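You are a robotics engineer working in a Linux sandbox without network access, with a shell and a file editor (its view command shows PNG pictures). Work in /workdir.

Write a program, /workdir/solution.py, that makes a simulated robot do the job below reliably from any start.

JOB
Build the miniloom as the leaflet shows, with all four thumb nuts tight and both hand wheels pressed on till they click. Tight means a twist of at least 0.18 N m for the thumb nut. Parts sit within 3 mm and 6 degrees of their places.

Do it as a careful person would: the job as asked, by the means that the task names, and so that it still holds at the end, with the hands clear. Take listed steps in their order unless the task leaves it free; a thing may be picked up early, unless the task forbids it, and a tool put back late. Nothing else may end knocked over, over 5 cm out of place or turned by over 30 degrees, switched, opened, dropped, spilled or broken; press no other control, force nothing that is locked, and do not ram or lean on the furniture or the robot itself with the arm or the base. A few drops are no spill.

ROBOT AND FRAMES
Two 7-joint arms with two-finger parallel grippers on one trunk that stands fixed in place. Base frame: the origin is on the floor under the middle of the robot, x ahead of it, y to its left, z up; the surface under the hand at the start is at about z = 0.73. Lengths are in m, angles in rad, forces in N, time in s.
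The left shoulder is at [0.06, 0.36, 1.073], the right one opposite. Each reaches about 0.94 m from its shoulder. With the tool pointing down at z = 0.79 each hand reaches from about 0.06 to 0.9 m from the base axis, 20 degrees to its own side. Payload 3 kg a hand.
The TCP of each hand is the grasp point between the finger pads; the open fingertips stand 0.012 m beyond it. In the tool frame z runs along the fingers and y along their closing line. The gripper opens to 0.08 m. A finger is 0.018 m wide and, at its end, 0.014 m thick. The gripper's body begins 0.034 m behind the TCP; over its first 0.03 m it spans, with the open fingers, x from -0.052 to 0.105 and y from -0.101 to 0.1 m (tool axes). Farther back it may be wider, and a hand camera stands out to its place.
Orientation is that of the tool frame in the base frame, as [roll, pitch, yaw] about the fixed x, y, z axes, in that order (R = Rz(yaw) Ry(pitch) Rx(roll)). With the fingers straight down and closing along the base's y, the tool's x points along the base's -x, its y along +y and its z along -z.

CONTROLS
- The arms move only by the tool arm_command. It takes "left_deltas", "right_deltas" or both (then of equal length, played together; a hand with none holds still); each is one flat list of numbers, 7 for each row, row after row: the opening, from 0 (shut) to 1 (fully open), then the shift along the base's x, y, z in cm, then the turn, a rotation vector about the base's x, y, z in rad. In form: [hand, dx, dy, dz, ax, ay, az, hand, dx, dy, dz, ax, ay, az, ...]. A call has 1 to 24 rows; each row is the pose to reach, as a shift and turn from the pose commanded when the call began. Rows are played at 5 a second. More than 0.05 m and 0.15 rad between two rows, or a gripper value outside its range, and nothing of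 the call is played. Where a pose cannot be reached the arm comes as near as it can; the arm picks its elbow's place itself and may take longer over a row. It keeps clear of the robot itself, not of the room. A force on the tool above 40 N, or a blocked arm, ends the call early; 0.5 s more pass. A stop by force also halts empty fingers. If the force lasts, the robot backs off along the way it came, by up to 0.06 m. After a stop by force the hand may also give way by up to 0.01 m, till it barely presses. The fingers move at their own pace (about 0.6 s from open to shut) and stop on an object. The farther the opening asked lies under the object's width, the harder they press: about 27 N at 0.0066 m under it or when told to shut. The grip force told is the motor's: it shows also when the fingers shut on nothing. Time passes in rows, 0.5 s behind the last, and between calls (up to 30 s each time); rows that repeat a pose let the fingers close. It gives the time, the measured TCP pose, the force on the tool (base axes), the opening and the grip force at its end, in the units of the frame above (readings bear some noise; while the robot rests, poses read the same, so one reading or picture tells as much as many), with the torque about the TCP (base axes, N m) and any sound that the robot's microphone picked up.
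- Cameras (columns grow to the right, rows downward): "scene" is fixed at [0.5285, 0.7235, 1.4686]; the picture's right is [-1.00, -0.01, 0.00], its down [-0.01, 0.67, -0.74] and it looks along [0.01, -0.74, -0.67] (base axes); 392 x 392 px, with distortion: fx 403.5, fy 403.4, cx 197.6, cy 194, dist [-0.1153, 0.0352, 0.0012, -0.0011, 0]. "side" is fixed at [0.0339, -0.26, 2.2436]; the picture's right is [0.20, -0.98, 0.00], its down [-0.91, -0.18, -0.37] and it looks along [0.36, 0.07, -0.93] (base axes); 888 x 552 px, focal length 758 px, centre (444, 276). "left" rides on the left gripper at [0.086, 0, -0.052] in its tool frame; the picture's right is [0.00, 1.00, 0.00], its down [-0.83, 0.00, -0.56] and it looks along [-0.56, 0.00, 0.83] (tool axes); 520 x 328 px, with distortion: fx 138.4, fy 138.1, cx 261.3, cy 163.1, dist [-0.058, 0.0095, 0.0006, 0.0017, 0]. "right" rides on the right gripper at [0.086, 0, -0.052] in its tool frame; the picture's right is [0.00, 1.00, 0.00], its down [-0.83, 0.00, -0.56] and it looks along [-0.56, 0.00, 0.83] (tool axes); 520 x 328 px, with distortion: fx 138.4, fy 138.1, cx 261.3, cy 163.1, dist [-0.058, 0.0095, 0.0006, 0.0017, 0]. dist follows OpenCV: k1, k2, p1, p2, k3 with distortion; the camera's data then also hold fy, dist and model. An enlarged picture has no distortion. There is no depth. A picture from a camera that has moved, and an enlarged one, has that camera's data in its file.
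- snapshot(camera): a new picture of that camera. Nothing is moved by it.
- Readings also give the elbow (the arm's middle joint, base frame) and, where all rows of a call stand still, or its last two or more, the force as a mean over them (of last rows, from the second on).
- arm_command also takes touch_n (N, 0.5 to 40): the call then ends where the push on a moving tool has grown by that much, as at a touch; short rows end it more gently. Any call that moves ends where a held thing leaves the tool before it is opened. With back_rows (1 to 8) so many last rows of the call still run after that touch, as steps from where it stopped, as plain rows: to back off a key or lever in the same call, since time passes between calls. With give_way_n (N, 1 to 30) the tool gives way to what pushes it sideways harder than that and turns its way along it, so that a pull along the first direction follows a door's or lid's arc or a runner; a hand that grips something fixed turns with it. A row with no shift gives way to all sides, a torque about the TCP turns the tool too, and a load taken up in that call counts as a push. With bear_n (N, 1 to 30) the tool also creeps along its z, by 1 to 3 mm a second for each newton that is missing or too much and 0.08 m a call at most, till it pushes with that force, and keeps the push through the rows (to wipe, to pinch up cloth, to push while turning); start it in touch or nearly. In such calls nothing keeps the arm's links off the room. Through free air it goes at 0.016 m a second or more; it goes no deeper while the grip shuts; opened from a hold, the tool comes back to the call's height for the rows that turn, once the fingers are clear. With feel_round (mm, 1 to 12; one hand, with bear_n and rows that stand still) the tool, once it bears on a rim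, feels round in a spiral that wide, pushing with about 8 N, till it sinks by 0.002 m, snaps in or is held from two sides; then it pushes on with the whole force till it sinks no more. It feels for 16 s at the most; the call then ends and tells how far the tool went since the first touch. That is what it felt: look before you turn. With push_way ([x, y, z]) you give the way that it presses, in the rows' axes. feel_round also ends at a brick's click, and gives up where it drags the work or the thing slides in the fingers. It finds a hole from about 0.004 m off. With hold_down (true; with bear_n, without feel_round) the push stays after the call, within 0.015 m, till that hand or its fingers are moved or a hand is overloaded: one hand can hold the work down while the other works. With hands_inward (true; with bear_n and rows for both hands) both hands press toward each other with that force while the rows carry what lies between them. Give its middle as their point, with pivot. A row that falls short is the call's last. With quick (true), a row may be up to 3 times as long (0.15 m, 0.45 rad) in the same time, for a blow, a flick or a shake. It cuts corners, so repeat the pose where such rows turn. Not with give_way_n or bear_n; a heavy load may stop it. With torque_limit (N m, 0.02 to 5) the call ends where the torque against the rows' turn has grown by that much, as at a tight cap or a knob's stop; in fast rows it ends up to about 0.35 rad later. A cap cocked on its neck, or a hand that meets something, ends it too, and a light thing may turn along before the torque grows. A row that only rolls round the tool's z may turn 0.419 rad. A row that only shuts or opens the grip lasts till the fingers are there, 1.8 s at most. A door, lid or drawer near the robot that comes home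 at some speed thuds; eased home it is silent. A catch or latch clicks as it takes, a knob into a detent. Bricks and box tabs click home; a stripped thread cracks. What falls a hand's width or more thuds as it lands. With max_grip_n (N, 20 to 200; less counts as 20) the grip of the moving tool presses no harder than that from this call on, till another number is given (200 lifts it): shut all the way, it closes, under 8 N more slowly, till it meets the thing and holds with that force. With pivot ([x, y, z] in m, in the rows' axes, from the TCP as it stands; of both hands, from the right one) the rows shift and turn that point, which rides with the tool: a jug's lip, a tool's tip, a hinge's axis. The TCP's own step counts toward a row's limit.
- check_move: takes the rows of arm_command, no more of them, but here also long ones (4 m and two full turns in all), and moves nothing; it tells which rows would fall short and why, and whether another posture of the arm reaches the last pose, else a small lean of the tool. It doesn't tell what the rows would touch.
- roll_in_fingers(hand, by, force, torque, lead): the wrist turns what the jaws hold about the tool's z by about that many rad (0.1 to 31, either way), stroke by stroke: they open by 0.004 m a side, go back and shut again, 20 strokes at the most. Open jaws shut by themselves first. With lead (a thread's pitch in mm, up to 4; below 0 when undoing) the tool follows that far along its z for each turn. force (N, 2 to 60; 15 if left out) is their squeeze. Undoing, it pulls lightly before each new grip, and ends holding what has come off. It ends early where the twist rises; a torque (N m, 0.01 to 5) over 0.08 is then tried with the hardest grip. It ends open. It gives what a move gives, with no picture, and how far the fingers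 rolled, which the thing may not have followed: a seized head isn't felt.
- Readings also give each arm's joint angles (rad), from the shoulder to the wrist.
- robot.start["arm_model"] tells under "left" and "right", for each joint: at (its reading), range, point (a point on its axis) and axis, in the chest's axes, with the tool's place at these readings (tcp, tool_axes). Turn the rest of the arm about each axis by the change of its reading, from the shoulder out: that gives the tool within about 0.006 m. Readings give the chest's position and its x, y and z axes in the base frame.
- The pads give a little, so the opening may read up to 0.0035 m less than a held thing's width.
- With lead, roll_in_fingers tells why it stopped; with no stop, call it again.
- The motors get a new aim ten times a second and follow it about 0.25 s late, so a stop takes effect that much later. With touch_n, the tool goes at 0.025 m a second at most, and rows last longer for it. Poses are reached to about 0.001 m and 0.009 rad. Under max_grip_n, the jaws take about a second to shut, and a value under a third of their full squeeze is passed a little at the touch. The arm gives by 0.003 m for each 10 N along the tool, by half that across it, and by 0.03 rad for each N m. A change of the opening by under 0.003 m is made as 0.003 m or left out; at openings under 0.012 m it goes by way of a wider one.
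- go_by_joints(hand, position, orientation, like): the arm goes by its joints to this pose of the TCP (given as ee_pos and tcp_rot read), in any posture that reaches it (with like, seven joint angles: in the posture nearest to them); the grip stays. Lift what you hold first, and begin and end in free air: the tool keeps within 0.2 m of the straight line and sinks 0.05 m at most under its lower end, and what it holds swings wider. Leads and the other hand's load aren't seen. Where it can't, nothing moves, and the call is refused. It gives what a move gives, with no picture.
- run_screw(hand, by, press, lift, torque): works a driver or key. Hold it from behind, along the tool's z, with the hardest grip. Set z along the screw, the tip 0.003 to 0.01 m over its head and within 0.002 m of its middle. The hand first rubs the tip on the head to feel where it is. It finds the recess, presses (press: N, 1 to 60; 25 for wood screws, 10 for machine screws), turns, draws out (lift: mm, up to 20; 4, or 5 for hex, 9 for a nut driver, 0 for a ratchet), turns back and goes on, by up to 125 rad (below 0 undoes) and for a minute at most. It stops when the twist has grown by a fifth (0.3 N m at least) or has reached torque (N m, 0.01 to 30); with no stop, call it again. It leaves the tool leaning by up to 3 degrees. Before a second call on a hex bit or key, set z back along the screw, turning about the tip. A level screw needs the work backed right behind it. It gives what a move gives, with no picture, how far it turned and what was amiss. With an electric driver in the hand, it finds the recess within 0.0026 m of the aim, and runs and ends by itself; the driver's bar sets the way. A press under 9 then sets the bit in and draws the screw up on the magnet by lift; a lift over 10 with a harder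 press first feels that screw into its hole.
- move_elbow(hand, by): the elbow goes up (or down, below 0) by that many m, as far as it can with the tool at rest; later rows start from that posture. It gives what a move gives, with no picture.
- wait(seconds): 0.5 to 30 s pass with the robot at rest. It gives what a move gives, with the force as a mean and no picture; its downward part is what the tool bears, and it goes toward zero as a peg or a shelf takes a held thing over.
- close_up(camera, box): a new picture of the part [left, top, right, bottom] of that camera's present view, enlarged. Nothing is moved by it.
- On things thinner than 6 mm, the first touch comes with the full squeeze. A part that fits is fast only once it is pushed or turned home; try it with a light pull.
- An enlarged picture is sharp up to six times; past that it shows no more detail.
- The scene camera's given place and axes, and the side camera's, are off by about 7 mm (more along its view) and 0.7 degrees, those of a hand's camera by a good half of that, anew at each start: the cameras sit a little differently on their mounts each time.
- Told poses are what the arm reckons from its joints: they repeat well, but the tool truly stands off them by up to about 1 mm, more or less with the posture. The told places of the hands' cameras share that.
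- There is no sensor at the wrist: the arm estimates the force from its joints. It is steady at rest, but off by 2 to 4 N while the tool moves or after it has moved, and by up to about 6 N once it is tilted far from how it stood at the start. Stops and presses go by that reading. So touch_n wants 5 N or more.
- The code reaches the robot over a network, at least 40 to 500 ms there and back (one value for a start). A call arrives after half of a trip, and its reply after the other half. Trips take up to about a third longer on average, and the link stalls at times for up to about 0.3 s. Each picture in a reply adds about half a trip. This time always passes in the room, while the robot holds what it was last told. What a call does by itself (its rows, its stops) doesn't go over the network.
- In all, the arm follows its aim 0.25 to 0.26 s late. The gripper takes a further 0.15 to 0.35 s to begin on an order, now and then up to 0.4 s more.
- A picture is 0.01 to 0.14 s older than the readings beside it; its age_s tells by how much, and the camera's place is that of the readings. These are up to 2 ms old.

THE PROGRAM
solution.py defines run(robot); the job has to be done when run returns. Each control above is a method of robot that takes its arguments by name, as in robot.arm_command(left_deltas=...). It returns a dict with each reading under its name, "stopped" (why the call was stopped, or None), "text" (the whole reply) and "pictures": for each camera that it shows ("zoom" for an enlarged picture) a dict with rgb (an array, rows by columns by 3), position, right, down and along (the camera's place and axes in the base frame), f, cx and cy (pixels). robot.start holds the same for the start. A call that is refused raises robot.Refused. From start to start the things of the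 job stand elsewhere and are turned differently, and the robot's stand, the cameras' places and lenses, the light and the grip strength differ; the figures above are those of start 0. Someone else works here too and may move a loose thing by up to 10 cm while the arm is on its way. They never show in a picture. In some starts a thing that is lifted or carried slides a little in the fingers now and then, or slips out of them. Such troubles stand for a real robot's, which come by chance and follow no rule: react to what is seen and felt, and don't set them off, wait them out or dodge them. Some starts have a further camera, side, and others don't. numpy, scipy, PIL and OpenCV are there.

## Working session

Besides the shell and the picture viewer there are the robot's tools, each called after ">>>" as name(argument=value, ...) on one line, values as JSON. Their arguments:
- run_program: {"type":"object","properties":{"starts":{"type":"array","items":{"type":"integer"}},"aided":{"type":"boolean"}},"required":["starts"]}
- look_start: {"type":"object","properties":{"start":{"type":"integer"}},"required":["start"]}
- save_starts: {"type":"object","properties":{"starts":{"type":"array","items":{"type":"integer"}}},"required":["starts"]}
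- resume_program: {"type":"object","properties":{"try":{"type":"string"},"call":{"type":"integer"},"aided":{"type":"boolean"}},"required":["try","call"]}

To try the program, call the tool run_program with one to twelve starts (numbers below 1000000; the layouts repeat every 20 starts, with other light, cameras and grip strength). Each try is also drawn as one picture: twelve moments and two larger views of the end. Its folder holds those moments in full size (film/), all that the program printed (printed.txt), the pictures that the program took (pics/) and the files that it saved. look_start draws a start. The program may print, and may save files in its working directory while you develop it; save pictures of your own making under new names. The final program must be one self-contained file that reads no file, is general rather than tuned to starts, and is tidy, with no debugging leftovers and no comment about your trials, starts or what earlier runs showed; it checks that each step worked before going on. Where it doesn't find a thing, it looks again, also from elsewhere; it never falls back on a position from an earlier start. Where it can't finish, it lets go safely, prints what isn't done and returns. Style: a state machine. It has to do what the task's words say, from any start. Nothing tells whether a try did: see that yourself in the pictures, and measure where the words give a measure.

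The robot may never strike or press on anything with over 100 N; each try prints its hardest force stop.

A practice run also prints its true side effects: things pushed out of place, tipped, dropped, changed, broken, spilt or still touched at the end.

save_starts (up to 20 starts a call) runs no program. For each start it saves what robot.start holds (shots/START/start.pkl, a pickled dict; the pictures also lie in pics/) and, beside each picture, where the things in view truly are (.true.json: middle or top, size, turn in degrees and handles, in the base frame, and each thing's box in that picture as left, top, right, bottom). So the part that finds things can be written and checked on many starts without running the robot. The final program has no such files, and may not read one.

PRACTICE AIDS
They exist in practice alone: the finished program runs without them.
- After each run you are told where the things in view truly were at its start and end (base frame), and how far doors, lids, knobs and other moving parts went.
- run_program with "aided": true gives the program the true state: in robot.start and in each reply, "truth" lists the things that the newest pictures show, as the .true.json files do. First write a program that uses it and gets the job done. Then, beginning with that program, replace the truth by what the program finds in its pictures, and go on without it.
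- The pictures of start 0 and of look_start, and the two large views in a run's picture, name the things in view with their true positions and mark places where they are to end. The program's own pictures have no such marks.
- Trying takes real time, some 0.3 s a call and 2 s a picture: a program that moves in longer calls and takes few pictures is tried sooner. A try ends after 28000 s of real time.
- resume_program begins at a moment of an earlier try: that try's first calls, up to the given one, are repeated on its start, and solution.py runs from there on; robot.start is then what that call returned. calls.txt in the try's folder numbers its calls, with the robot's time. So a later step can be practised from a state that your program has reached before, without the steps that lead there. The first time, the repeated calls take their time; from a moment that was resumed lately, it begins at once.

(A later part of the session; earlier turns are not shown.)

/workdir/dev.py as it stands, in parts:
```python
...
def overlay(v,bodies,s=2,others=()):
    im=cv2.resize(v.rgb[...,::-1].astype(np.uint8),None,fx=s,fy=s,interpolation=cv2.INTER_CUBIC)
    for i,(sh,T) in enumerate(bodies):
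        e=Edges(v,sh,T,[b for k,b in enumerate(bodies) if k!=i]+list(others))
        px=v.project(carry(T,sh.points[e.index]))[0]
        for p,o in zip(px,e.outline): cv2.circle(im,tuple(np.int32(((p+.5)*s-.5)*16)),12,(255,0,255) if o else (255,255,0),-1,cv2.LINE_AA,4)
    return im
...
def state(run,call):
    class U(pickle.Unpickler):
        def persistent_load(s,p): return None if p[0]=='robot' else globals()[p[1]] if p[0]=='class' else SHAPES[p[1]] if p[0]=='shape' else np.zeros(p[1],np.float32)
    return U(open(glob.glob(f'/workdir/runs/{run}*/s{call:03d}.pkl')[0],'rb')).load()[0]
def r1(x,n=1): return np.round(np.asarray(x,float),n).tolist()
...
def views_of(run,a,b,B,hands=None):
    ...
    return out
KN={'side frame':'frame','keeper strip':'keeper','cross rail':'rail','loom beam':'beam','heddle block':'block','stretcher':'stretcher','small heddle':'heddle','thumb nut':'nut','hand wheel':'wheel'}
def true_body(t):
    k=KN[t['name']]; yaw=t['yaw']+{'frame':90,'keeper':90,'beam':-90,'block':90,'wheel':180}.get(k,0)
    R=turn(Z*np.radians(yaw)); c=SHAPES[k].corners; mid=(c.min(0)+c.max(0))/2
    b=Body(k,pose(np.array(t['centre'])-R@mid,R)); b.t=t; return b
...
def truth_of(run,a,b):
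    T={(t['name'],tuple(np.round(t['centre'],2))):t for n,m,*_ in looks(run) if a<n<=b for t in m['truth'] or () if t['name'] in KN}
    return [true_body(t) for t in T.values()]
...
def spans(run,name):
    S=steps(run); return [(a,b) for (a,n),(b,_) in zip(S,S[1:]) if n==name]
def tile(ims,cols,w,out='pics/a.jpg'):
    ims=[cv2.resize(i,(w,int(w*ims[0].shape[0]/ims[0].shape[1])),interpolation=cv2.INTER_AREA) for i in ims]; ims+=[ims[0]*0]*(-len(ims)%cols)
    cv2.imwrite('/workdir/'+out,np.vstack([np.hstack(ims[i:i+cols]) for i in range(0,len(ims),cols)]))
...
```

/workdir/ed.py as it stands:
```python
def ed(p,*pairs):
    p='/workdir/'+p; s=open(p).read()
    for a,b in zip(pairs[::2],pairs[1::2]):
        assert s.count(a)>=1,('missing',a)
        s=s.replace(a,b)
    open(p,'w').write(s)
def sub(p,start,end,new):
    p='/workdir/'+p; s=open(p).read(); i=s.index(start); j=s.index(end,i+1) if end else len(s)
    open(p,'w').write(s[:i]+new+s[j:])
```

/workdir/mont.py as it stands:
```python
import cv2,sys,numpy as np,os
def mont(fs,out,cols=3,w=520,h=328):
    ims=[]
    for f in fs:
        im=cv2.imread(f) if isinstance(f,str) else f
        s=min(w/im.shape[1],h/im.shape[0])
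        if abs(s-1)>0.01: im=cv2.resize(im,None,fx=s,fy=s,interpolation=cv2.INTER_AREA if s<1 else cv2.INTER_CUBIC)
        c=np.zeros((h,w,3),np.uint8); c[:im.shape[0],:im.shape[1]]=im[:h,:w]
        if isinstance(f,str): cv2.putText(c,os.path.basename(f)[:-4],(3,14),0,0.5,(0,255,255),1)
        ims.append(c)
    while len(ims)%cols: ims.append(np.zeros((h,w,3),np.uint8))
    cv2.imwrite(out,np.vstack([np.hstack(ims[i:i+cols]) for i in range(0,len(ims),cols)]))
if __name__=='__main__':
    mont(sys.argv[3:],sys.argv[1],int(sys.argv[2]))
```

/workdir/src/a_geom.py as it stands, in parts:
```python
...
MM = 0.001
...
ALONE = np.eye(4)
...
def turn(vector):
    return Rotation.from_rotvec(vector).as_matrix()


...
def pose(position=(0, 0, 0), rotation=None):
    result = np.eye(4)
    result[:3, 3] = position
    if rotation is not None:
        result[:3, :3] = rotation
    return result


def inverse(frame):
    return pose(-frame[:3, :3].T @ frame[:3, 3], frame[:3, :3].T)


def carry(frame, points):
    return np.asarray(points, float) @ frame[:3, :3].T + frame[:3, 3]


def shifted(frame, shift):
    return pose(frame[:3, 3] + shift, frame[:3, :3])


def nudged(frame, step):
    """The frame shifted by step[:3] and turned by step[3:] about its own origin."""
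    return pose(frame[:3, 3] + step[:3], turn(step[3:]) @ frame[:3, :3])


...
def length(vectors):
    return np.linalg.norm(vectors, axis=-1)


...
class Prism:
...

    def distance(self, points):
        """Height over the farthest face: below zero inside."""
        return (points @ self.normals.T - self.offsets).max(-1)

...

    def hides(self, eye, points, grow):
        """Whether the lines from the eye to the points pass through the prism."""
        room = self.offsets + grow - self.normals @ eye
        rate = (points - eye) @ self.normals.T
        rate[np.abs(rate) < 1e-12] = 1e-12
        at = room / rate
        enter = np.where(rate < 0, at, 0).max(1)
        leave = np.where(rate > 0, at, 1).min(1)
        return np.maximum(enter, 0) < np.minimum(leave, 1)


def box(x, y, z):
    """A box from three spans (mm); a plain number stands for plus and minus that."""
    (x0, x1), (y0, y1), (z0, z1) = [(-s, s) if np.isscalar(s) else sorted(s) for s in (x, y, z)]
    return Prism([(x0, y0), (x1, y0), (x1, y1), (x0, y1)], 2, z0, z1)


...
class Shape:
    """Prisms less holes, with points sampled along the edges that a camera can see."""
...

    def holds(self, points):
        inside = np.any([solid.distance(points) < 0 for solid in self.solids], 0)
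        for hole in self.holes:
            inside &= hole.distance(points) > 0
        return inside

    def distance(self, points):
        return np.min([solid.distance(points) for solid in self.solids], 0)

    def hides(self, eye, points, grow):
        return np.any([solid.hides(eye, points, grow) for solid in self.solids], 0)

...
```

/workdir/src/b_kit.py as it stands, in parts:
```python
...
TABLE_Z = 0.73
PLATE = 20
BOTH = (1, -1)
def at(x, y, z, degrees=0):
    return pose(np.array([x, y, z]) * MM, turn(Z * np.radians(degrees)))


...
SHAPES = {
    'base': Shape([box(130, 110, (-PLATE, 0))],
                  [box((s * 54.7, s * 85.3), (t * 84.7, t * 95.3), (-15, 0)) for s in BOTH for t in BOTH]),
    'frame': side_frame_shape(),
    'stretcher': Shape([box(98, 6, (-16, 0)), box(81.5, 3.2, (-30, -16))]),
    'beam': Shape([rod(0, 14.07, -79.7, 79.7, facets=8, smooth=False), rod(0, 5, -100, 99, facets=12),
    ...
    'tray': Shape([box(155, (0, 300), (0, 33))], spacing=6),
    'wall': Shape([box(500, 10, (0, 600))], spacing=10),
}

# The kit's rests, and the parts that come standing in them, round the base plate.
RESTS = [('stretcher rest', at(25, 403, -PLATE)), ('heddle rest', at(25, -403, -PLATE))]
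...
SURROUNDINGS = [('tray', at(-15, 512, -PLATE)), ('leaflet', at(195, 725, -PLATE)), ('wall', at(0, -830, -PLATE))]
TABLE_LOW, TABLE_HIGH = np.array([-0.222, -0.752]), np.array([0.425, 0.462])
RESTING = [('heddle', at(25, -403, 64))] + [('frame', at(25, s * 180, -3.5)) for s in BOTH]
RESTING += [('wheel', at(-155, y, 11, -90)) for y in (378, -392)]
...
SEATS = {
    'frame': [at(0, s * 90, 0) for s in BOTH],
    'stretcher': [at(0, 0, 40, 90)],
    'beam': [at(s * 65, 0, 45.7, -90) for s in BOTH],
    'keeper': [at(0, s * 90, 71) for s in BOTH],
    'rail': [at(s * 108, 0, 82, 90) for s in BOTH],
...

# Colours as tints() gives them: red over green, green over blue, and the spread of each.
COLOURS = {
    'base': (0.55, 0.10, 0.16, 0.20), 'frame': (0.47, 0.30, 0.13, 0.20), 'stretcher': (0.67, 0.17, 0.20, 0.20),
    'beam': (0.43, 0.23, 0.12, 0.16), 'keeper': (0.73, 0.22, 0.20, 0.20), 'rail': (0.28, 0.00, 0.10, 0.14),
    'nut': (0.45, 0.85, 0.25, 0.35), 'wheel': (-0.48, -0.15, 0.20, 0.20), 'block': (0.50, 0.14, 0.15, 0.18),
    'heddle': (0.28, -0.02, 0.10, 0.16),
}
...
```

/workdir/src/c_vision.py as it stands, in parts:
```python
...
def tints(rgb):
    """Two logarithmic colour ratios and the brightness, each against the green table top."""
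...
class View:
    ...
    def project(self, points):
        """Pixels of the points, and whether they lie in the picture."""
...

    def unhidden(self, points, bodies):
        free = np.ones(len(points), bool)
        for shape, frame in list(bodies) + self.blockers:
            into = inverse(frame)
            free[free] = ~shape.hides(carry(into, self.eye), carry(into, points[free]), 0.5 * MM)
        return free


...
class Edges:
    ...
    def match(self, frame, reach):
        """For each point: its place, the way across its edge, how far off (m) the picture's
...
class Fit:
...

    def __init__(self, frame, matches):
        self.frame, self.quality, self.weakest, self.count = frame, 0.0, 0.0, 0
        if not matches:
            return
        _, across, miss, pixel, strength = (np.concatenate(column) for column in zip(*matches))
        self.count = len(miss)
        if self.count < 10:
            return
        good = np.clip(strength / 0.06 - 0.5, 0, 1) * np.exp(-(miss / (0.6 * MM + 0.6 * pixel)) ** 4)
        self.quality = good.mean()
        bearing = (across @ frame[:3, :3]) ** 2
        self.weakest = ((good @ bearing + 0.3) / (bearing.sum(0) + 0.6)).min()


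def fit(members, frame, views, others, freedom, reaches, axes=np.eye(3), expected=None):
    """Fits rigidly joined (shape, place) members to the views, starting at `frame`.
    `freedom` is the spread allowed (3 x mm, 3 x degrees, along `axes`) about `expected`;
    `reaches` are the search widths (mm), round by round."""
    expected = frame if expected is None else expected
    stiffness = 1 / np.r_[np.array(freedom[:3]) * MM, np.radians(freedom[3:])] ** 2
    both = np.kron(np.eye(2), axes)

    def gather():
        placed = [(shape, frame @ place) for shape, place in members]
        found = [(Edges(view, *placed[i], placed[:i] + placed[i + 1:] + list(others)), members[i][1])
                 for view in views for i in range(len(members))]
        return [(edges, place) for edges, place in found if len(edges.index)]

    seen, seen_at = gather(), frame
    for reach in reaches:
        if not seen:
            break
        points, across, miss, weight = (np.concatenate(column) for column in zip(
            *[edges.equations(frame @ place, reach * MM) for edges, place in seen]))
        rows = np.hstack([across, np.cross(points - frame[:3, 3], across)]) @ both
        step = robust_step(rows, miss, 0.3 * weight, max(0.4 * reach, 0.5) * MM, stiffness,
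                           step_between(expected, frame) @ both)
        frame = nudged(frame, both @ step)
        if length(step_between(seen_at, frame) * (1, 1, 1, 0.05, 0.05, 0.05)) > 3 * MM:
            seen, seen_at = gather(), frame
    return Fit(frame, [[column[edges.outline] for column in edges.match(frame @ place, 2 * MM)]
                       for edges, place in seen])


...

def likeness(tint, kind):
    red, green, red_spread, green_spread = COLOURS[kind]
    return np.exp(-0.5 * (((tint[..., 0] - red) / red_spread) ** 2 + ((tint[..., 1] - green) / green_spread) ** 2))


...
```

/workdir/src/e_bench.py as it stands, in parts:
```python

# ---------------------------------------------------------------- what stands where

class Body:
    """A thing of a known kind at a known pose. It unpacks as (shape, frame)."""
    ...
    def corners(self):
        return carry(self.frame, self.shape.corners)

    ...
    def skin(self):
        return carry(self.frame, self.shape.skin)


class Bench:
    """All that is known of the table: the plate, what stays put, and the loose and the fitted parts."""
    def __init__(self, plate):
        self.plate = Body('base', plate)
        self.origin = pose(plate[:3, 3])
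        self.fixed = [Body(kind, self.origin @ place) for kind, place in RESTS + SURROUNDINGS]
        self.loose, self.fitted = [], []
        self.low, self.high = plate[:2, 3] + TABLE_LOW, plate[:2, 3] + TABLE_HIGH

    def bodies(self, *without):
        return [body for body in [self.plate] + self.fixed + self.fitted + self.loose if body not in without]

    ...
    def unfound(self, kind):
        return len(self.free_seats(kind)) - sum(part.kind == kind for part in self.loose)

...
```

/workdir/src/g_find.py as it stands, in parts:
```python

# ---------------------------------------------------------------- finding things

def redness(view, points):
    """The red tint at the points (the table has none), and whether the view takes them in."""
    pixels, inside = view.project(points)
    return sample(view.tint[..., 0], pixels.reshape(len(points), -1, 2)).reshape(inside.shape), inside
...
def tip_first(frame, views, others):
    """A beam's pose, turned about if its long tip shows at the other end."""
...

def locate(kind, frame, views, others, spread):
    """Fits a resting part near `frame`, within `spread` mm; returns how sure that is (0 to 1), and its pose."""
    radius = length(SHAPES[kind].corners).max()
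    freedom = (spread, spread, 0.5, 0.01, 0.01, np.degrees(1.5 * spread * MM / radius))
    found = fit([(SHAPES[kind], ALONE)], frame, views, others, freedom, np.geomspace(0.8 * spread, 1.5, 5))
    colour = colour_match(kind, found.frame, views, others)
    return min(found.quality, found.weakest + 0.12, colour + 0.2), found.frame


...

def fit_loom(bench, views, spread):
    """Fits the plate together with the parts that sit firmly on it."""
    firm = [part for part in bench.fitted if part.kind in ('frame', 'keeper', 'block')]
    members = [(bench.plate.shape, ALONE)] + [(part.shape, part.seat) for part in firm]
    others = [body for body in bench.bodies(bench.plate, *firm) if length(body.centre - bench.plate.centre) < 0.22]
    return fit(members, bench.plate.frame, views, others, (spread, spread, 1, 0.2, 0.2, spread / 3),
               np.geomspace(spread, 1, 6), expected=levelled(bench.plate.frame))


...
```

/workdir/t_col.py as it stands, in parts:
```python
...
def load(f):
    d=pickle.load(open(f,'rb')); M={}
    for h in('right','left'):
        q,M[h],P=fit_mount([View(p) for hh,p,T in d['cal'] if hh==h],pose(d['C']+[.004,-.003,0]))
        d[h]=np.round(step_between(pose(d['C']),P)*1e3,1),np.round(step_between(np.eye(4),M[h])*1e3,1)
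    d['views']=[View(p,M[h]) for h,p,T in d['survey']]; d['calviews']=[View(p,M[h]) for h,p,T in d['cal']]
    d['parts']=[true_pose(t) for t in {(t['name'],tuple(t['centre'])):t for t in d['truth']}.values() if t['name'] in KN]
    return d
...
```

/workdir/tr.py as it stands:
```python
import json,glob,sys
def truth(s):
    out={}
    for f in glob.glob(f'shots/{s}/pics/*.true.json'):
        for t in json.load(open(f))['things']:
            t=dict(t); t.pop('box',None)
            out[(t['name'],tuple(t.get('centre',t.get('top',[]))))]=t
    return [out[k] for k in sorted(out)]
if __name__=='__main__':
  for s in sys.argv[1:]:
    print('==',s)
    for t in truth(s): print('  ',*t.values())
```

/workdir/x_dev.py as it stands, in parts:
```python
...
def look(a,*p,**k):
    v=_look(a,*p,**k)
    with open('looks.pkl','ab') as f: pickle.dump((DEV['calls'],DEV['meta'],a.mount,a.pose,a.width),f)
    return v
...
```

View /workdir/pics/a.jpg

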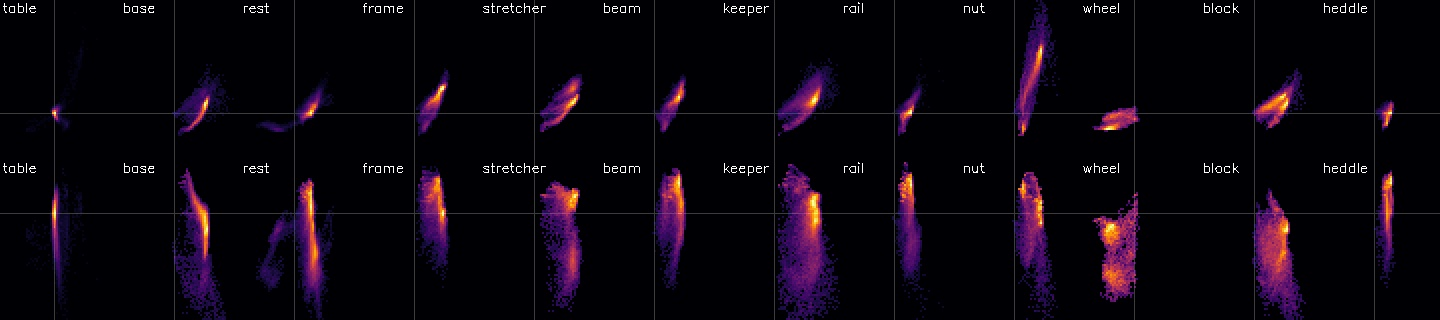

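```bash
cd /workdir && cp -r src /tmp/src_024 && python3 - <<'E'
import pickle,numpy as np
from ed import *
S=pickle.load(open('/tmp/col.pkl','rb')); rows=[]
for k in ['table','rest','base','frame','stretcher','beam','keeper','rail','nut','wheel','block','heddle']:
    t=S[k].astype(float); m=np.median(t,0); s=t.std(0)
    for _ in range(30):
        w=7/(4+(((t-m)/s)**2).sum(1)); m=w@t/w.sum(); s=np.sqrt(w@(t-m)**2/len(t))
    s=np.maximum(s*1.1,(0.03,0.05,0.3) if k=='table' else (0.07,0.12,0.3))
    rows.append("    '%s': ((%.2f, %.2f, %.2f), (%.2f, %.2f, %.2f)),"%(k,*(np.round(m,2)+0),*s))
rows.append("    'other': ((0.25, -0.10, -0.30), (0.20, 0.30, 0.70)),")
print('\n'.join(rows))
sub('src/b_kit.py','# Colours as','# ------','# Colours as tints() gives them (red over green, green over blue, brightness), and their spreads.\nCOLOURS = {\n'+'\n'.join(rows)+'\n}\n\n')
ed('src/b_kit.py',"    'wall': Shape","    'table': Shape([box((-222, 425), (-752, 462), (-10, 0))], spacing=100),\n    'wall': Shape",
"TABLE_LOW, TABLE_HIGH = np.array([-0.222, -0.752]), np.array([0.425, 0.462])\n","")
ed('src/e_bench.py',"        self.low, self.high = plate[:2, 3] + TABLE_LOW, plate[:2, 3] + TABLE_HIGH","        self.table = Body('table', self.origin @ at(0, 0, -PLATE))\n        self.low, self.high = self.table.corners.min(0)[:2], self.table.corners.max(0)[:2]")
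sub('src/a_geom.py','    def hides(self, eye, points, grow):\n        """Whether','def box','''    def meets(self, eye, rays, grow=0.0):
        """After how many of their lengths the rays from the eye meet the prism; infinite if they miss it."""
        enter, leave = 0, np.inf
        for normal, room in zip(self.normals, self.offsets + grow - self.normals @ eye):
            rate = rays @ normal + 1e-12
            reached = room / rate
            enter, leave = np.maximum(enter, reached * (rate < 0)), np.minimum(leave, np.where(rate > 0, reached, np.inf))
        return np.where(enter < leave, enter, np.inf)


''')
sub('src/a_geom.py','    def meets','def box','''    def meets(self, eye, rays, grow=0.0):
        """After how many of their lengths the rays from the eye meet the prism; infinite if they miss it."""
        rate = self.normals @ rays.T + 1e-12
        reached = (self.offsets + grow - self.normals @ eye)[:, None] / rate
        enter = np.where(rate < 0, reached, 0).max(0)
        return np.where(enter < np.where(rate > 0, reached, np.inf).min(0), enter, np.inf)


''')
ed('src/a_geom.py',"solid.hides(eye, points, grow) for","solid.meets(eye, points - eye, grow) < 1 for")
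ed('src/c_vision.py','''    def unhidden(self''','''    def heights(self, shape, frame):
        """For each pixel of an enlarged picture: the height at which its line of sight meets the body, or 0."""
        heights = np.zeros(self.rgb.shape[:2], np.float32)
        for solid in shape.solids:
            outline = cv2.convexHull(np.int32(np.clip(self.project(carry(frame, solid.corners))[0], -3e4, 3e4)))
            rows, columns = np.nonzero(cv2.fillConvexPoly(np.zeros(heights.shape, np.uint8), outline, 1))
            rays = np.c_[(np.c_[columns, rows] - self.centre) / self.focal, np.ones(len(rows))] @ self.camera[:3, :3].T
            met = self.eye[2] + solid.meets(carry(inverse(frame), self.eye), rays @ frame[:3, :3]) * -np.abs(rays[:, 2])
            heights[rows, columns] = np.maximum(heights[rows, columns], met)
        return heights

    def unhidden(self''')
sub('src/c_vision.py','\n\ndef likeness',None,'')
sub('src/g_find.py','def locate','def fit_loom','''def density(tint, kind):
    """How usual the tints are for a kind of thing."""
    centre, spread = np.float32(COLOURS.get(kind.split()[-1], COLOURS['other']))
    return (1 + (((tint - centre) / spread) ** 2).sum(-1) / 4) ** -3.5 / spread.prod()


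def overlaps(body, others):
    points = body.skin[::3]
    return any(length(other.centre - body.centre) < 0.45
               and other.shape.holds(carry(inverse(other.frame), points), 3.5 * MM).any() for other in others)


class Backdrop:
    """What a view shows of the known bodies: for each pixel their height, and how usual its colour is for them."""

    def __init__(self, view, bodies):
        self.view = view
        self.height, self.usual = np.zeros(view.rgb.shape[:2], np.float32), density(view.tint, 'other')
        for shape, frame in view.blockers:
            self.height = np.maximum(self.height, view.heights(shape, frame))
        for body in bodies:
            self.add(body)

    def add(self, body):
        heights = self.view.heights(*body)
        nearer = heights > self.height
        self.height[nearer], self.usual[nearer] = heights[nearer], density(self.view.tint[nearer], body.kind)

    def evidence(self, kind, pixels=...):
        """From -1 to 1: how much better the pixels' colours suit a part of this kind than what is known."""
        own = density(self.view.tint[pixels], kind)
        usual = self.usual[pixels] + 0.05 * density(self.view.tint[pixels], 'other')
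        return (own - usual) / (own + usual)


class Volume:
    """The evidence for a kind of part in a grid of cells over the table, and a search for the poses that suit it."""

    CELL = 2.5 * MM

    def __init__(self, kind, backdrops, low, high, height):
        self.shape, self.corner = SHAPES[kind], np.r_[low, TABLE_Z - 2 * self.CELL]
        size = np.int32(np.r_[np.subtract(high, low), height + 4 * self.CELL] / self.CELL)
        total, count = np.zeros((2, *size[::-1]), np.float32)
        for backdrop in backdrops:
            view, evidence = backdrop.view, backdrop.evidence(kind)
            layers = np.dstack([np.minimum(evidence, 2 * evidence), 2 - backdrop.height])
            lens = np.vstack([np.c_[np.diag(view.focal), view.centre], Z]) @ view.camera[:3, :3].T
            for level in range(size[2]):
                origin = self.corner + level * self.CELL * Z
                seen = cv2.warpPerspective(layers, lens @ np.c_[self.CELL * X, self.CELL * Y, origin - view.eye],
                                           size[:2].tolist(), flags=cv2.WARP_INVERSE_MAP | cv2.INTER_NEAREST)
                shown = 2 - seen[..., 1] < origin[2]
                total[level] += seen[..., 0] * shown
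                count[level] += shown
        self.cells = np.where(count > 0, np.maximum(total / (count + 0.3), -1), np.float32(-0.5)).T
        self.random = np.random.default_rng(0)
        margin = 7 * MM
        points = self.random.uniform(self.shape.corners.min(0) - margin, self.shape.corners.max(0) + margin, (3000, 3))
        depth = self.shape.distance(points)
        self.inside, self.shell = points[depth < 0][:100], points[(depth > 3 * MM) & (depth < margin)][:100]

    def index(self, points):
        cells = np.clip(np.round((points - self.corner) / self.CELL), 0, np.subtract(self.cells.shape, 1))
        return tuple(np.moveaxis(cells.astype(int), -1, 0))

    def score(self, rotations, places):
        inside, shell = (self.cells[self.index(points @ rotations.swapaxes(1, 2) + places[:, None])].mean(1)
                         for points in (self.inside, self.shell))
        return inside - 0.5 * shell

    def climb(self, upright):
        """Random poses on the likeliest cells, the best of them improved step by step: (score, pose), best first."""
        random, draws, kept = self.random, 4000, 60
        likely = np.argwhere(self.cells >= min(0.5 * self.cells.max(), self.cells.max()))
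        lies = Rotation.create_group('O').as_matrix()[random.integers(24, size=draws)]
        rotations = turn(np.outer(random.uniform(0, 2 * np.pi, draws), Z))
        if not upright:
            rotations = turn(random.normal(0, 0.3, (draws, 3)) * random.random((draws, 1))) @ rotations @ lies
        places = self.corner + self.CELL * random.choice(likely, draws) \\
            - (rotations @ random.choice(self.inside, draws)[..., None])[..., 0]
        if upright:
            places[:, 2] = TABLE_Z - self.shape.corners[:, 2].min()
        scores = self.score(rotations, places)
        best = np.argsort(-scores)[:kept]
        scores, rotations, places = scores[best], rotations[best], places[best]
        middle, spread = self.inside.mean(0), self.inside.var(0)
        for stride in np.geomspace(6, 0.7, 60 if upright else 200) * MM:
            shifts, turns = random.normal(0, stride, (2, kept, 3)) * (random.random((2, kept, 3)) < 0.6)
            if upright:
                shifts[:, 2] = turns[:, :2] = 0
            turned = rotations @ turn(0.7 * turns / np.sqrt(spread.sum() - spread))
            moved = places + shifts + (rotations - turned) @ middle
            tried = self.score(turned, moved)
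            better = tried > scores
            scores[better], rotations[better], places[better] = tried[better], turned[better], moved[better]
        return [(scores[i], pose(places[i], rotations[i])) for i in np.argsort(-scores)]

    def candidates(self, upright):
        """A few unlike poses at the likeliest place, which is then struck out."""
        climbed, frames = self.climb(upright), []
        middle = carry(climbed[0][1], self.inside.mean(0))
        for score, frame in climbed:
            near = length(carry(frame, self.inside.mean(0)) - middle) < 0.03
            if score > max(climbed[0][0] - 0.3, 0.3) and near and all(
                    np.abs(frame[:3, 2] - other[:3, 2]).max() > 0.3 or abs(frame[:3, 0] @ other[:3, 0]) < 0.95
                    or length(frame[:3, 3] - other[:3, 3]) > 7 * MM for other in frames):
                frames.append(frame)
        likely = self.corner + self.CELL * np.argwhere(self.cells > 0)
        self.cells[self.index(likely[self.shape.distance(carry(inverse(climbed[0][1]), likely)) < 6 * MM])] = 0
        return frames[:4 if upright else 12]


class Sighting:
    """A part's pose as the pictures give it, and how sure that is (about 0 to 1)."""

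    def __init__(self, found, support):
        self.frame, self.fit, self.support = found.frame, found, support
        self.sure = 0.5 * found.quality + 0.25 * found.weakest + 0.25 * support


class Scene:
    """Some views, and the bodies in them that are already known."""

    def __init__(self, views, table, known):
        self.views, self.known = views, list(known)
        self.backdrops = [Backdrop(view, [table] + self.known) for view in views]

    def add(self, body):
        self.known.append(body)
        for backdrop in self.backdrops:
            backdrop.add(body)

    def nearest(self, point):
        return sorted(self.views, key=lambda view: length(view.eye - point) - view.project(point)[1])[:4]

    def support(self, kind, frame):
        """The mean evidence of the pixels that a part would take up."""
        views = self.nearest(frame[:3, 3])
        evidence = np.concatenate([backdrop.evidence(kind, backdrop.view.heights(SHAPES[kind], frame) > backdrop.height)
                                   for backdrop in self.backdrops if backdrop.view in views])
        return evidence.sum() / (len(evidence) + 100)

    def locate(self, kind, frame, spread, level=True):
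        """Fits a part near `frame`, within `spread` mm; if it lies level, only its place and turn on the table."""
        reach = np.ptp(SHAPES[kind].corners, axis=0) / 2
        swing = np.degrees(1.5 * spread * MM / np.sqrt(reach @ reach - reach ** 2))
        freedom = np.r_[spread, spread, spread, swing] * ((1, 1, 0.1, 1e-3, 1e-3, 1) if level else 1)
        found = fit([(SHAPES[kind], ALONE)], frame, self.nearest(frame[:3, 3]), self.known, freedom,
                    np.geomspace(0.8 * spread, 1.5, 5 if level else 8), frame[:3, :3])
        return Sighting(found, self.support(kind, found.frame))

    def best_of(self, kind, frames, level):
        """The surest sighting from any of these poses that does not run into a known body, or None."""
        sightings = [self.locate(kind, frame, 7, level) for frame in frames]
        if kind == 'beam':
            sightings = [self.locate(kind, tip_first(sighting.frame, self.nearest(sighting.frame[:3, 3]), self.known), 4, level)
                         for sighting in sightings]
        return max((sighting for sighting in sightings if not overlaps(Body(kind, sighting.frame), self.known)),
                   key=lambda sighting: sighting.sure, default=None)


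def find_parts(bench, views, low, high, upright):
    """Adds to the bench the missing parts that the views show within the bounds, the large ones first."""
    scene = Scene(views, bench.table, bench.bodies())
    low, high = np.maximum(low, bench.low - 0.03), np.minimum(high, bench.high + 0.06)
    for bar, kind in itertools.product((SURE, LIKELY), sorted(SEATS, key=lambda kind: -len(SHAPES[kind].skin))):
        if bench.unfound(kind):
            volume = Volume(kind, scene.backdrops, low, high, np.ptp(SHAPES[kind].corners[:, 2]) + 0.005 if upright else 0.17)
            for _ in range(bench.unfound(kind) + 3):
                sighting = bench.unfound(kind) and scene.best_of(kind, volume.candidates(upright), upright)
                if sighting and sighting.sure > bar:
                    bench.loose.append(Body(kind, sighting.frame))
                    scene.add(bench.loose[-1])


''')
ed('src/g_find.py',"finding things\n","finding things\n\nSURE, LIKELY = 0.72, 0.58\n\n")
sub('src/a_geom.py',"    def holds","    def distance(self, points):\n        return np.min","""    def holds(self, points, depth=0.0):
        inside = self.distance(points) < -depth
        for hole in self.holes:
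            inside &= hole.distance(points) > depth
        return inside

""")
E
cat > t_find.py <<'E'
from dev import *
import time
from tr import truth
REC=[]; _b=Scene.best_of
def bo(s,k,f,l):
    r=_b(s,k,f,l)
    if r: REC.append((k,r))
    return r
Scene.best_of=bo
for r in sys.argv[1:]:
    s=int(r.split('start')[1]); sp=spans(r,'survey')
    if not sp: continue
    a,b=sp[0]; B=state(r,b); V=views_of(r,a,b,B,'LLLLRRRRRR'); t=time.process_time(); REC.clear()
    P=[true_body(t) for t in truth(s%20) if t['name'] in KN]
    bench=Bench(B.bench.plate.frame); bench.fixed.append(B.bench.fixed[-1]); bench.loose=[p for p in B.bench.loose if p.kind in('frame','wheel','heddle')]
    find_parts(bench,V,-np.inf,np.inf,True)
    err=lambda k,F:min([length((p.frame-F)[:2,3])*1e3 for p in P if p.kind==k]+[999])
    ok={id(p.frame) for p in bench.loose}
    f=lambda k,x:f"{k[:3]} {x.sure:.2f}({x.fit.quality:.2f},{x.fit.weakest:.2f},{x.support:.2f})e{err(k,x.frame):.0f}".replace('0.','.')
    acc=sorted([(k,x) for k,x in REC if id(x.frame) in ok],key=lambda p:p[1].sure); rej=sorted([(k,x) for k,x in REC if id(x.frame) not in ok and not any(length(p.centre-x.frame[:3,3])<.003 and p.kind==k for p in bench.loose)],key=lambda p:-p[1].sure)
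    print(s,f'{time.process_time()-t:.0f}s','MISS',[k for k in SEATS if bench.unfound(k)],'low',*[f(*p) for p in acc[:2]],'| off',*[f(k,x) for k,x in acc if err(k,x.frame)>3 and not(k=='nut' and err(k,x.frame)>30 and x.sure>.75)],'| rej',*[f(*p) for p in rej[:1]],flush=True)
E
cat > par.sh <<'E'
#!/bin/bash
# par.sh script args...: two processes, half the arguments each
export OMP_NUM_THREADS=1 OPENBLAS_NUM_THREADS=1; s=$1; shift; n=$(( ($#+1)/2 ))
(timeout 560 python3 $s "${@:1:$n}" > /tmp/a 2>&1 & timeout 560 python3 $s "${@:$((n+1))}" > /tmp/b 2>&1; wait); cat /tmp/a /tmp/b
E
chmod +x par.sh; ./par.sh t_find.py $(ls runs | grep ^024)
```

```text
    'table': ((0.00, 0.00, -0.01), (0.03, 0.05, 0.30)),
    'rest': ((0.30, 0.03, -0.10), (0.07, 0.12, 0.38)),
    'base': ((0.54, 0.09, -0.18), (0.07, 0.12, 0.30)),
    'frame': ((0.43, 0.27, 0.20), (0.08, 0.12, 0.30)),
    'stretcher': ((0.66, 0.16, 0.06), (0.10, 0.12, 0.35)),
    'beam': ((0.42, 0.23, 0.28), (0.07, 0.12, 0.30)),
    'keeper': ((0.70, 0.19, -0.03), (0.09, 0.12, 0.30)),
    'rail': ((0.26, 0.01, 0.35), (0.07, 0.12, 0.30)),
    'nut': ((0.39, 0.69, 0.05), (0.11, 0.32, 0.30)),
    'wheel': ((-0.37, -0.15, -0.48), (0.15, 0.12, 0.34)),
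    'block': ((0.44, 0.14, -0.48), (0.14, 0.12, 0.30)),
    'heddle': ((0.25, -0.04, 0.22), (0.07, 0.12, 0.30)),
    'other': ((0.25, -0.10, -0.30), (0.20, 0.30, 0.70)),
33 7s MISS [] low blo .69(.72,.64,.68)e1 nut .71(.65,.64,.91)e117 | off nut .71(.65,.64,.91)e117 | rej nut .22(.26,.19,.15)e105
34 13s MISS ['block'] low nut .59(.57,.52,.72)e1 nut .63(.55,.55,.85)e103 | off nut .63(.55,.55,.85)e103 | rej blo .58(.55,.45,.77)e0
35 6s MISS [] low nut .69(.81,.75,.38)e1 bea .73(.78,.56,.78)e2 | off nut .75(.80,.76,.64)e184 | rej
36 6s MISS [] low nut .72(.66,.66,.90)e2 bea .73(.72,.58,.89)e1 | off | rej
37 10s MISS [] low str .67(.70,.68,.60)e1 bea .72(.70,.64,.82)e1 | off nut .74(.77,.76,.65)e148 | rej nut .43(.31,.27,.83)e155
38 8s MISS [] low str .67(.67,.65,.67)e1 nut .69(.81,.80,.34)e1 | off | rej str .40(.45,.25,.44)e210
39 12s MISS [] low nut .67(.64,.61,.79)e171 bea .69(.62,.58,.93)e0 | off nut .67(.64,.61,.79)e171 | rej str .46(.38,.30,.79)e791
40 9s MISS [] low str .64(.68,.43,.76)e0 blo .66(.63,.53,.84)e1 | off nut .71(.66,.65,.89)e239 | rej str .36(.30,.23,.59)e658
41 12s MISS [] low str .63(.62,.60,.68)e1 bea .66(.64,.48,.87)e1 | off nut .68(.71,.69,.60)e450 | rej nut .51(.43,.36,.81)e136
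42 7s MISS [] low bea .71(.70,.51,.93)e1 rai .75(.70,.66,.94)e1 | off | rej bea .42(.32,.28,.74)e73
43 12s MISS [] low str .61(.61,.52,.69)e3 nut .61(.61,.58,.64)e1 | off | rej str .50(.52,.32,.64)e639
44 13s MISS ['stretcher'] low nut .60(.71,.64,.31)e2 blo .64(.62,.53,.79)e1 | off | rej str .51(.51,.37,.65)e2
```

```bash
cd /workdir; python3 - <<'E'
from ed import *
ed('src/c_vision.py',"def __init__(self, frame, matches):","def __init__(self, frame, matches, slack):","(0.6 * MM + 0.6 * pixel)","(slack * MM + 0.6 * pixel)",
"axes=np.eye(3), expected=None):","axes=np.eye(3), expected=None, slack=0.6):","edges.match(frame @ place, 2 * MM)]\n                       for edges, place in seen])","edges.match(frame @ place, (1.4 + slack) * MM)]\n                       for edges, place in seen], slack)",
"round by round.\"\"\"","round by round; `slack` (mm) is how far off an edge still counts.\"\"\"")
ed('src/g_find.py',"5 if level else 8), frame[:3, :3])","5 if level else 8), frame[:3, :3], slack=0.6 if len(self.views) < 3 else 1.2)","0.05 * density","0.15 * density","SURE, LIKELY = 0.72, 0.58","SURE, LIKELY = 0.75, 0.62")
ed('t_find.py',"x.sure>.75","x.sure>.7")
E
./par.sh t_find.py $(ls runs | grep -E '^(024|019)')
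```

```text
21 6s MISS [] low bea .79(.80,.76,.82)e2 nut .82(.87,.69,.87)e1 | off | rej
22 7s MISS [] low str .72(.68,.66,.86)e2 bea .76(.73,.71,.89)e1 | off | rej str .48(.58,.27,.50)e639
23 8s MISS [] low bea .71(.70,.65,.79)e1 str .77(.83,.74,.66)e1 | off | rej bea .36(.35,.27,.45)e139
24 13s MISS ['stretcher', 'nut'] low bea .69(.70,.62,.74)e1 kee .71(.70,.66,.77)e0 | off | rej str .54(.55,.49,.55)e265
26 6s MISS [] low bea .82(.83,.79,.83)e2 rai .84(.81,.80,.95)e1 | off | rej
27 17s MISS ['nut', 'heddle'] low nut .63(.72,.69,.41)e1 blo .66(.64,.61,.75)e9 | off blo .66(.64,.61,.75)e9 bea .71(.68,.59,.87)e9 nut .73(.71,.67,.81)e8 rai .77(.73,.70,.92)e10 kee .83(.81,.79,.89)e11 | rej rai .60(.65,.20,.91)e8
28 5s MISS [] low str .77(.84,.78,.60)e1 nut .79(.95,.93,.31)e0 | off | rej
30 6s MISS [] low nut .74(.89,.85,.36)e1 nut .77(.86,.85,.51)e143 | off | rej
32 6s MISS [] low nut .77(.77,.70,.86)e417 bea .79(.78,.75,.86)e0 | off | rej
33 7s MISS [] low blo .74(.82,.71,.64)e1 blo .81(.85,.78,.78)e1 | off | rej
34 8s MISS [] low blo .65(.66,.59,.68)e0 nut .70(.86,.84,.24)e1 | off | rej blo .18(.24,.21,.03)e223
35 7s MISS [] low nut .69(.90,.78,.17)e1 nut .77(.87,.84,.52)e184 | off | rej
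36 6s MISS [] low nut .77(.93,.90,.33)e0 nut .79(.89,.86,.53)e66 | off | rej
37 7s MISS [] low str .69(.75,.72,.54)e1 nut .76(.95,.90,.22)e1 | off | rej str .46(.49,.32,.55)e231
38 8s MISS [] low str .68(.71,.68,.64)e1 nut .73(.88,.87,.29)e1 | off | rej str .48(.51,.36,.53)e691
39 7s MISS [] low nut .74(.93,.84,.25)e0 str .76(.84,.78,.56)e1 | off | rej
40 7s MISS [] low str .75(.82,.65,.70)e0 blo .78(.80,.73,.77)e1 | off | rej str .45(.47,.31,.55)e658
41 10s MISS [] low str .73(.77,.75,.61)e1 nut .73(.91,.83,.26)e1 | off | rej str .47(.50,.27,.59)e642
42 6s MISS [] low bea .80(.79,.70,.90)e1 nut .80(.92,.88,.48)e1 | off | rej
43 10s MISS [] low bea .68(.66,.63,.78)e2 nut .70(.78,.73,.51)e1 | off | rej str .56(.62,.40,.60)e639
44 13s MISS ['stretcher'] low nut .69(.87,.86,.16)e2 kee .71(.70,.66,.78)e1 | off | rej str .62(.65,.59,.59)e2
```

```bash
cd /workdir && python3 - <<'E'
from ed import *
ed('src/b_kit.py',"RESTING = [('heddle', at(25, -403, 64))] + [('frame', at(25, s * 180, -3.5)) for s in BOTH]","RESTING = [('heddle', at(25, -403, 64)), ('stretcher', at(25, 403, 12))]\nRESTING += [('frame', at(25, s * 180, -3.5)) for s in BOTH]","that come standing in them","that may stand in them")
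sub('src/g_find.py','def find_parts','def fit_loom','''def find_parts(bench, views, low, high, guesses, upright):
    """Adds to the bench the missing parts that the views show: first those at or near the guessed
    poses, then those anywhere within the bounds, the large and the clear ones first."""
    def take(kind, frames, bar):
        sighting = scene.best_of(kind, frames, upright)
        if sighting and sighting.sure > bar:
            bench.loose.append(Body(kind, sighting.frame))
            scene.add(bench.loose[-1])

    scene = Scene(views, bench.table, bench.bodies())
    low, high = np.maximum(low, bench.low - 0.03), np.minimum(high, bench.high + 0.06)
    for kind, frame in guesses:
        if bench.unfound(kind):
            take(kind, [frame], LIKELY)
    for bar, kind in itertools.product((SURE, LIKELY), sorted(SEATS, key=lambda kind: -len(SHAPES[kind].skin))):
        if bench.unfound(kind):
            volume = Volume(kind, scene.backdrops, low, high, upright)
            for _ in range(bench.unfound(kind) + 3):
                if bench.unfound(kind):
                    take(kind, volume.candidates(), bar)


''')
ed('src/g_find.py',"low, high, height):\n        self.shape, self.corner = SHAPES[kind], np.r_[low, TABLE_Z - 2 * self.CELL]","low, high, upright):\n        self.shape, self.corner, self.upright = SHAPES[kind], np.r_[low, TABLE_Z - 2 * self.CELL], upright\n        height = np.ptp(self.shape.corners[:, 2]) if upright else 0.17","height + 4 * self.CELL","height + 6 * self.CELL",
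"def climb(self, upright)","def climb(self)","random, draws, kept = self.random, 4000, 60","random, upright, draws, kept = self.random, self.upright, 4000, 60","def candidates(self, upright)","def candidates(self)","self.climb(upright)","self.climb()","4 if upright else 12","4 if self.upright else 12")
ed('t_find.py',"; bench.loose=[p for p in B.bench.loose if p.kind in('frame','wheel','heddle')]","","np.inf,True)","np.inf,[(k,bench.origin@p) for k,p in RESTING],True)","k=='nut' and","k in('nut','wheel') and")
E
./par.sh t_find.py $(ls runs | grep -E '^(024)') 019_start24 019_start23| cut -c1-150;  python3 - <<'E'
from dev import *
r='019_start24'; a,b=spans(r,'survey')[0]; B=state(r,b); V=views_of(r,a,b,B,'LLLLRRRRRR')
from tr import truth
S=Scene(V,Bench(B.bench.plate.frame).table,[p for p in B.bench.bodies() if p.kind!='nut'])
for t in truth(4):
    if 'nut' in t['name']: x=S.locate('nut',true_body(t).frame,7); print(t['centre'],r1([x.sure,x.fit.quality,x.support],2))
E
```

```text
33 6s MISS [] low whe .71(.71,.64,.79)e770 blo .76(.83,.72,.64)e1 | off | rej str -.11(.21,.08,-.93)e59
34 10s MISS [] low blo .64(.66,.57,.66)e0 whe .70(.68,.63,.78)e770 | off whe .70(.68,.63,.78)e770 | rej str .58(.72,.36,.50)e23
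35 7s MISS [] low nut .69(.91,.80,.16)e1 whe .76(.76,.69,.83)e769 | off | rej str -.10(.26,.01,-.94)e47
36 6s MISS [] low whe .74(.73,.66,.82)e769 nut .77(.93,.89,.33)e1 | off | rej
37 8s MISS [] low str .69(.75,.72,.54)e1 whe .70(.70,.61,.80)e770 | off | rej str .46(.49,.32,.55)e230
38 9s MISS [] low str .68(.71,.68,.64)e1 whe .69(.70,.61,.77)e771 | off whe .69(.70,.61,.77)e771 | rej str .47(.50,.38,.52)e690
39 7s MISS [] low whe .70(.69,.64,.79)e770 nut .73(.92,.84,.25)e0 | off | rej str -.10(.23,.05,-.92)e50
40 5s MISS [] low whe .69(.68,.59,.82)e770 blo .78(.80,.73,.77)e1 | off whe .69(.68,.59,.82)e770 | rej
41 9s MISS [] low whe .66(.64,.58,.76)e770 nut .72(.82,.77,.49)e450 | off whe .66(.64,.58,.76)e770 | rej bea .47(.43,.33,.69)e188
42 6s MISS [] low whe .72(.72,.63,.81)e769 str .80(.86,.77,.69)e1 | off | rej
43 9s MISS [] low bea .68(.66,.64,.78)e2 nut .70(.78,.73,.51)e1 | off str .78(.86,.78,.64)e3 | rej nut .43(.33,.30,.76)e358
44 12s MISS [] low nut .70(.88,.86,.16)e2 blo .71(.74,.67,.69)e1 | off | rej nut .44(.36,.28,.78)e182
24 10s MISS ['nut'] low str .63(.65,.63,.59)e3 bea .69(.70,.61,.74)e1 | off str .63(.65,.63,.59)e3 whe .74(.73,.68,.83)e3 | rej nut .45(.38,.31,.72)e1
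23 8s MISS [] low bea .71(.70,.65,.79)e1 str .78(.85,.75,.67)e1 | off | rej bea .43(.42,.35,.52)e157
[0.376, 0.01, 0.736] [0.77, 0.76, 0.84]
[0.445, 0.401, 0.736] [0.58, 0.83, -0.09]
[0.743, 0.173, 0.736] [0.85, 0.87, 0.81]
```

```bash
cd /workdir && python3 - <<'E'
from ed import *
ed('src/b_kit.py',"    'other': ((","    'glare': ((0.20, -0.22, 0.50), (0.07, 0.12, 0.20)),\n    'other': ((")
sub('src/g_find.py','def density','def overlaps','''def density(tint, kind):
    """How usual the tints are for a kind of thing. All but the table may glare."""
    def hump(name):
        centre, spread = np.float32(COLOURS.get(name, COLOURS['other']))
        return (1 + (((tint - centre) / spread) ** 2).sum(-1) / 4) ** -3.5 / spread.prod()

    return hump('table') if kind == 'table' else hump(kind.split()[-1]) + 0.03 * hump('glare')


''')
sub('src/g_find.py','def find_parts','def fit_loom','''def find_parts(bench, views, low, high, guesses, upright):
    """Adds to the bench the missing parts that the views show at the guessed poses or within the bounds,
    the large and the clear ones first. Returns the places that are worth a closer look."""
    scene, leads = Scene(views, bench.table, bench.bodies()), {}
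    low, high = np.maximum(low, bench.low - 0.03), np.minimum(high, bench.high + 0.06)

    def tries(kind):
        yield from ([frame] for other, frame in guesses if other == kind)
        volume = Volume(kind, scene.backdrops, low, high, upright)
        yield from (volume.candidates() for _ in range(bench.unfound(kind) + 3))

    for bar, kind in itertools.product((SURE, LIKELY), sorted(SEATS, key=lambda kind: -len(SHAPES[kind].skin))):
        for frames in tries(kind) if bench.unfound(kind) else ():
            sighting = scene.best_of(kind, frames, upright)
            if sighting and sighting.sure > bar:
                bench.loose.append(Body(kind, settled(kind, sighting.frame)))
                scene.add(bench.loose[-1])
                if not bench.unfound(kind):
                    break
            elif sighting and bar == LIKELY and sighting.sure > leads.get(kind, (DOUBTFUL,))[0]:
                leads[kind] = sighting.sure, sighting.frame[:3, 3]
    return [place for kind, (_, place) in leads.items() if bench.unfound(kind)]


def settled(kind, frame):
    """The most nearly upright of the poses that look alike; one that all but lies flat is laid flat."""
    alike = {'keeper': 180, 'rail': 180, 'beam': 45, 'wheel': 1}.get(kind, 360)
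    frame = max((frame @ pose(rotation=turn(X * np.radians(roll))) for roll in range(0, 360, alike)),
                key=lambda rolled: rolled[2, 2])
    up = frame[:3, :3] @ np.round(0.6 * frame[2, :3])
    flat = nudged(frame, np.r_[0, 0, 0, np.cross(up, Z)])
    corners = SHAPES[kind].corners
    if length(carry(flat, corners) - carry(frame, corners)).max() > (6 if kind == 'beam' else 2.5) * MM:
        return frame
    gap = carry(flat, corners)[:, 2].min() - TABLE_Z
    return shifted(flat, -gap * Z) if gap < 1.5 * MM else flat


''')
ed('src/g_find.py',"SURE, LIKELY = 0.75, 0.62","SURE, LIKELY, DOUBTFUL = 0.75, 0.62, 0.4")
E
cat > t_drop.py <<'E'
from dev import *
import time
REC=[]; _b=Scene.best_of
def bo(s,k,f,l):
    r=_b(s,k,f,l); REC.append((k,len(f),r)); return r
Scene.best_of=bo
for arg in sys.argv[1:]:
    r,a=arg.split(':'); a,b=next(p for p in spans(r,'search') if p[0]==int(a)); B=state(r,a); V=views_of(r,a,b,B); bench=B.bench; REC.clear()
    c=(B.leads[0] if hasattr(B,'leads') else B.last_seen if B.last_seen is not None else np.array([.47,-.5]))[:2]
    bench.table=Body('table',bench.origin@at(0,0,-PLATE)); n=len(bench.loose); t=time.process_time()
    find_parts(bench,V,c-.25,c+.25,[(k,bench.origin@p) for k,p in RESTING],False)
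    print(arg,f'{time.process_time()-t:.0f}s',len(bench.loose)-n,*[f"{k} {m}:"+(f"{x.sure:.2f}({x.fit.quality:.2f},{x.fit.weakest:.2f},{x.support:.2f})" if x else '') for k,m,x in REC[:6]],*[(r1(p.centre*1e3,0),r1(p.frame[2,:3],2)) for p in bench.loose[n:]])
    P=bench.loose[n:] or [Body(k,x.frame) for k,m,x in sorted([q for q in REC if q[2]],key=lambda q:-q[2].sure)[:1]]
    v=sorted(V,key=lambda v:length(v.eye[:2]-c))[1]; im=overlay(v,[tuple(p) for p in P],2,bench.fitted); cv2.putText(im,arg+' '+str(len(bench.loose)-n),(5,30),0,1,(0,0,255),2); cv2.imwrite(f"/tmp/d_{arg.replace(':','_')}.jpg",im)
E
./par.sh t_drop.py 024_start33:758 024_start44:847 024_start41:757; python3 -c "
from dev import *
tile([cv2.imread(f) for f in sorted(glob.glob('/tmp/d_*'))],3,500)"; python3 - <<'E'
from dev import *
for s,a in ((33,264),(34,263),(35,287),(37,214),(41,243),(43,236),(44,139),(42,741),(38,703)):
    r=f'024_start{s}'; B=state(r,a); p=B.job.part; T=truth_of(r,a,a+9)
    print(s,p.kind,r1(min(length((t.centre-p.centre)[:2]) for t in T if t.kind==p.kind)*1e3,0),end='; ')
E
```

```text
024_start33:758 4s 0 heddle 1:0.28(0.44,0.26,-0.01) heddle 4:0.56(0.65,0.32,0.64) heddle 1:0.39(0.61,0.08,0.29) heddle 2:0.23(0.14,0.10,0.54) heddle 4:0.15(0.22,0.06,0.08) heddle 1:0.28(0.44,0.26,-0.01)
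024_start44:847 1s 1 heddle 1:0.33(0.43,0.22,0.26) heddle 2:0.88(0.90,0.88,0.85) ([572.0, -421.0, 814.0], [-0.0, -0.22, 0.97])
024_start41:757 2s 1 block 12:0.82(0.82,0.74,0.91) ([451.0, -509.0, 735.0], [0.07, -0.99, 0.08])
33 nut 0.0; 34 rail 68.0; 35 rail 2.0; 37 keeper 86.0; 41 rail 53.0; 43 keeper 32.0; 44 stretcher 2.0; 42 heddle 1.0; 38 block 1.0; 
```

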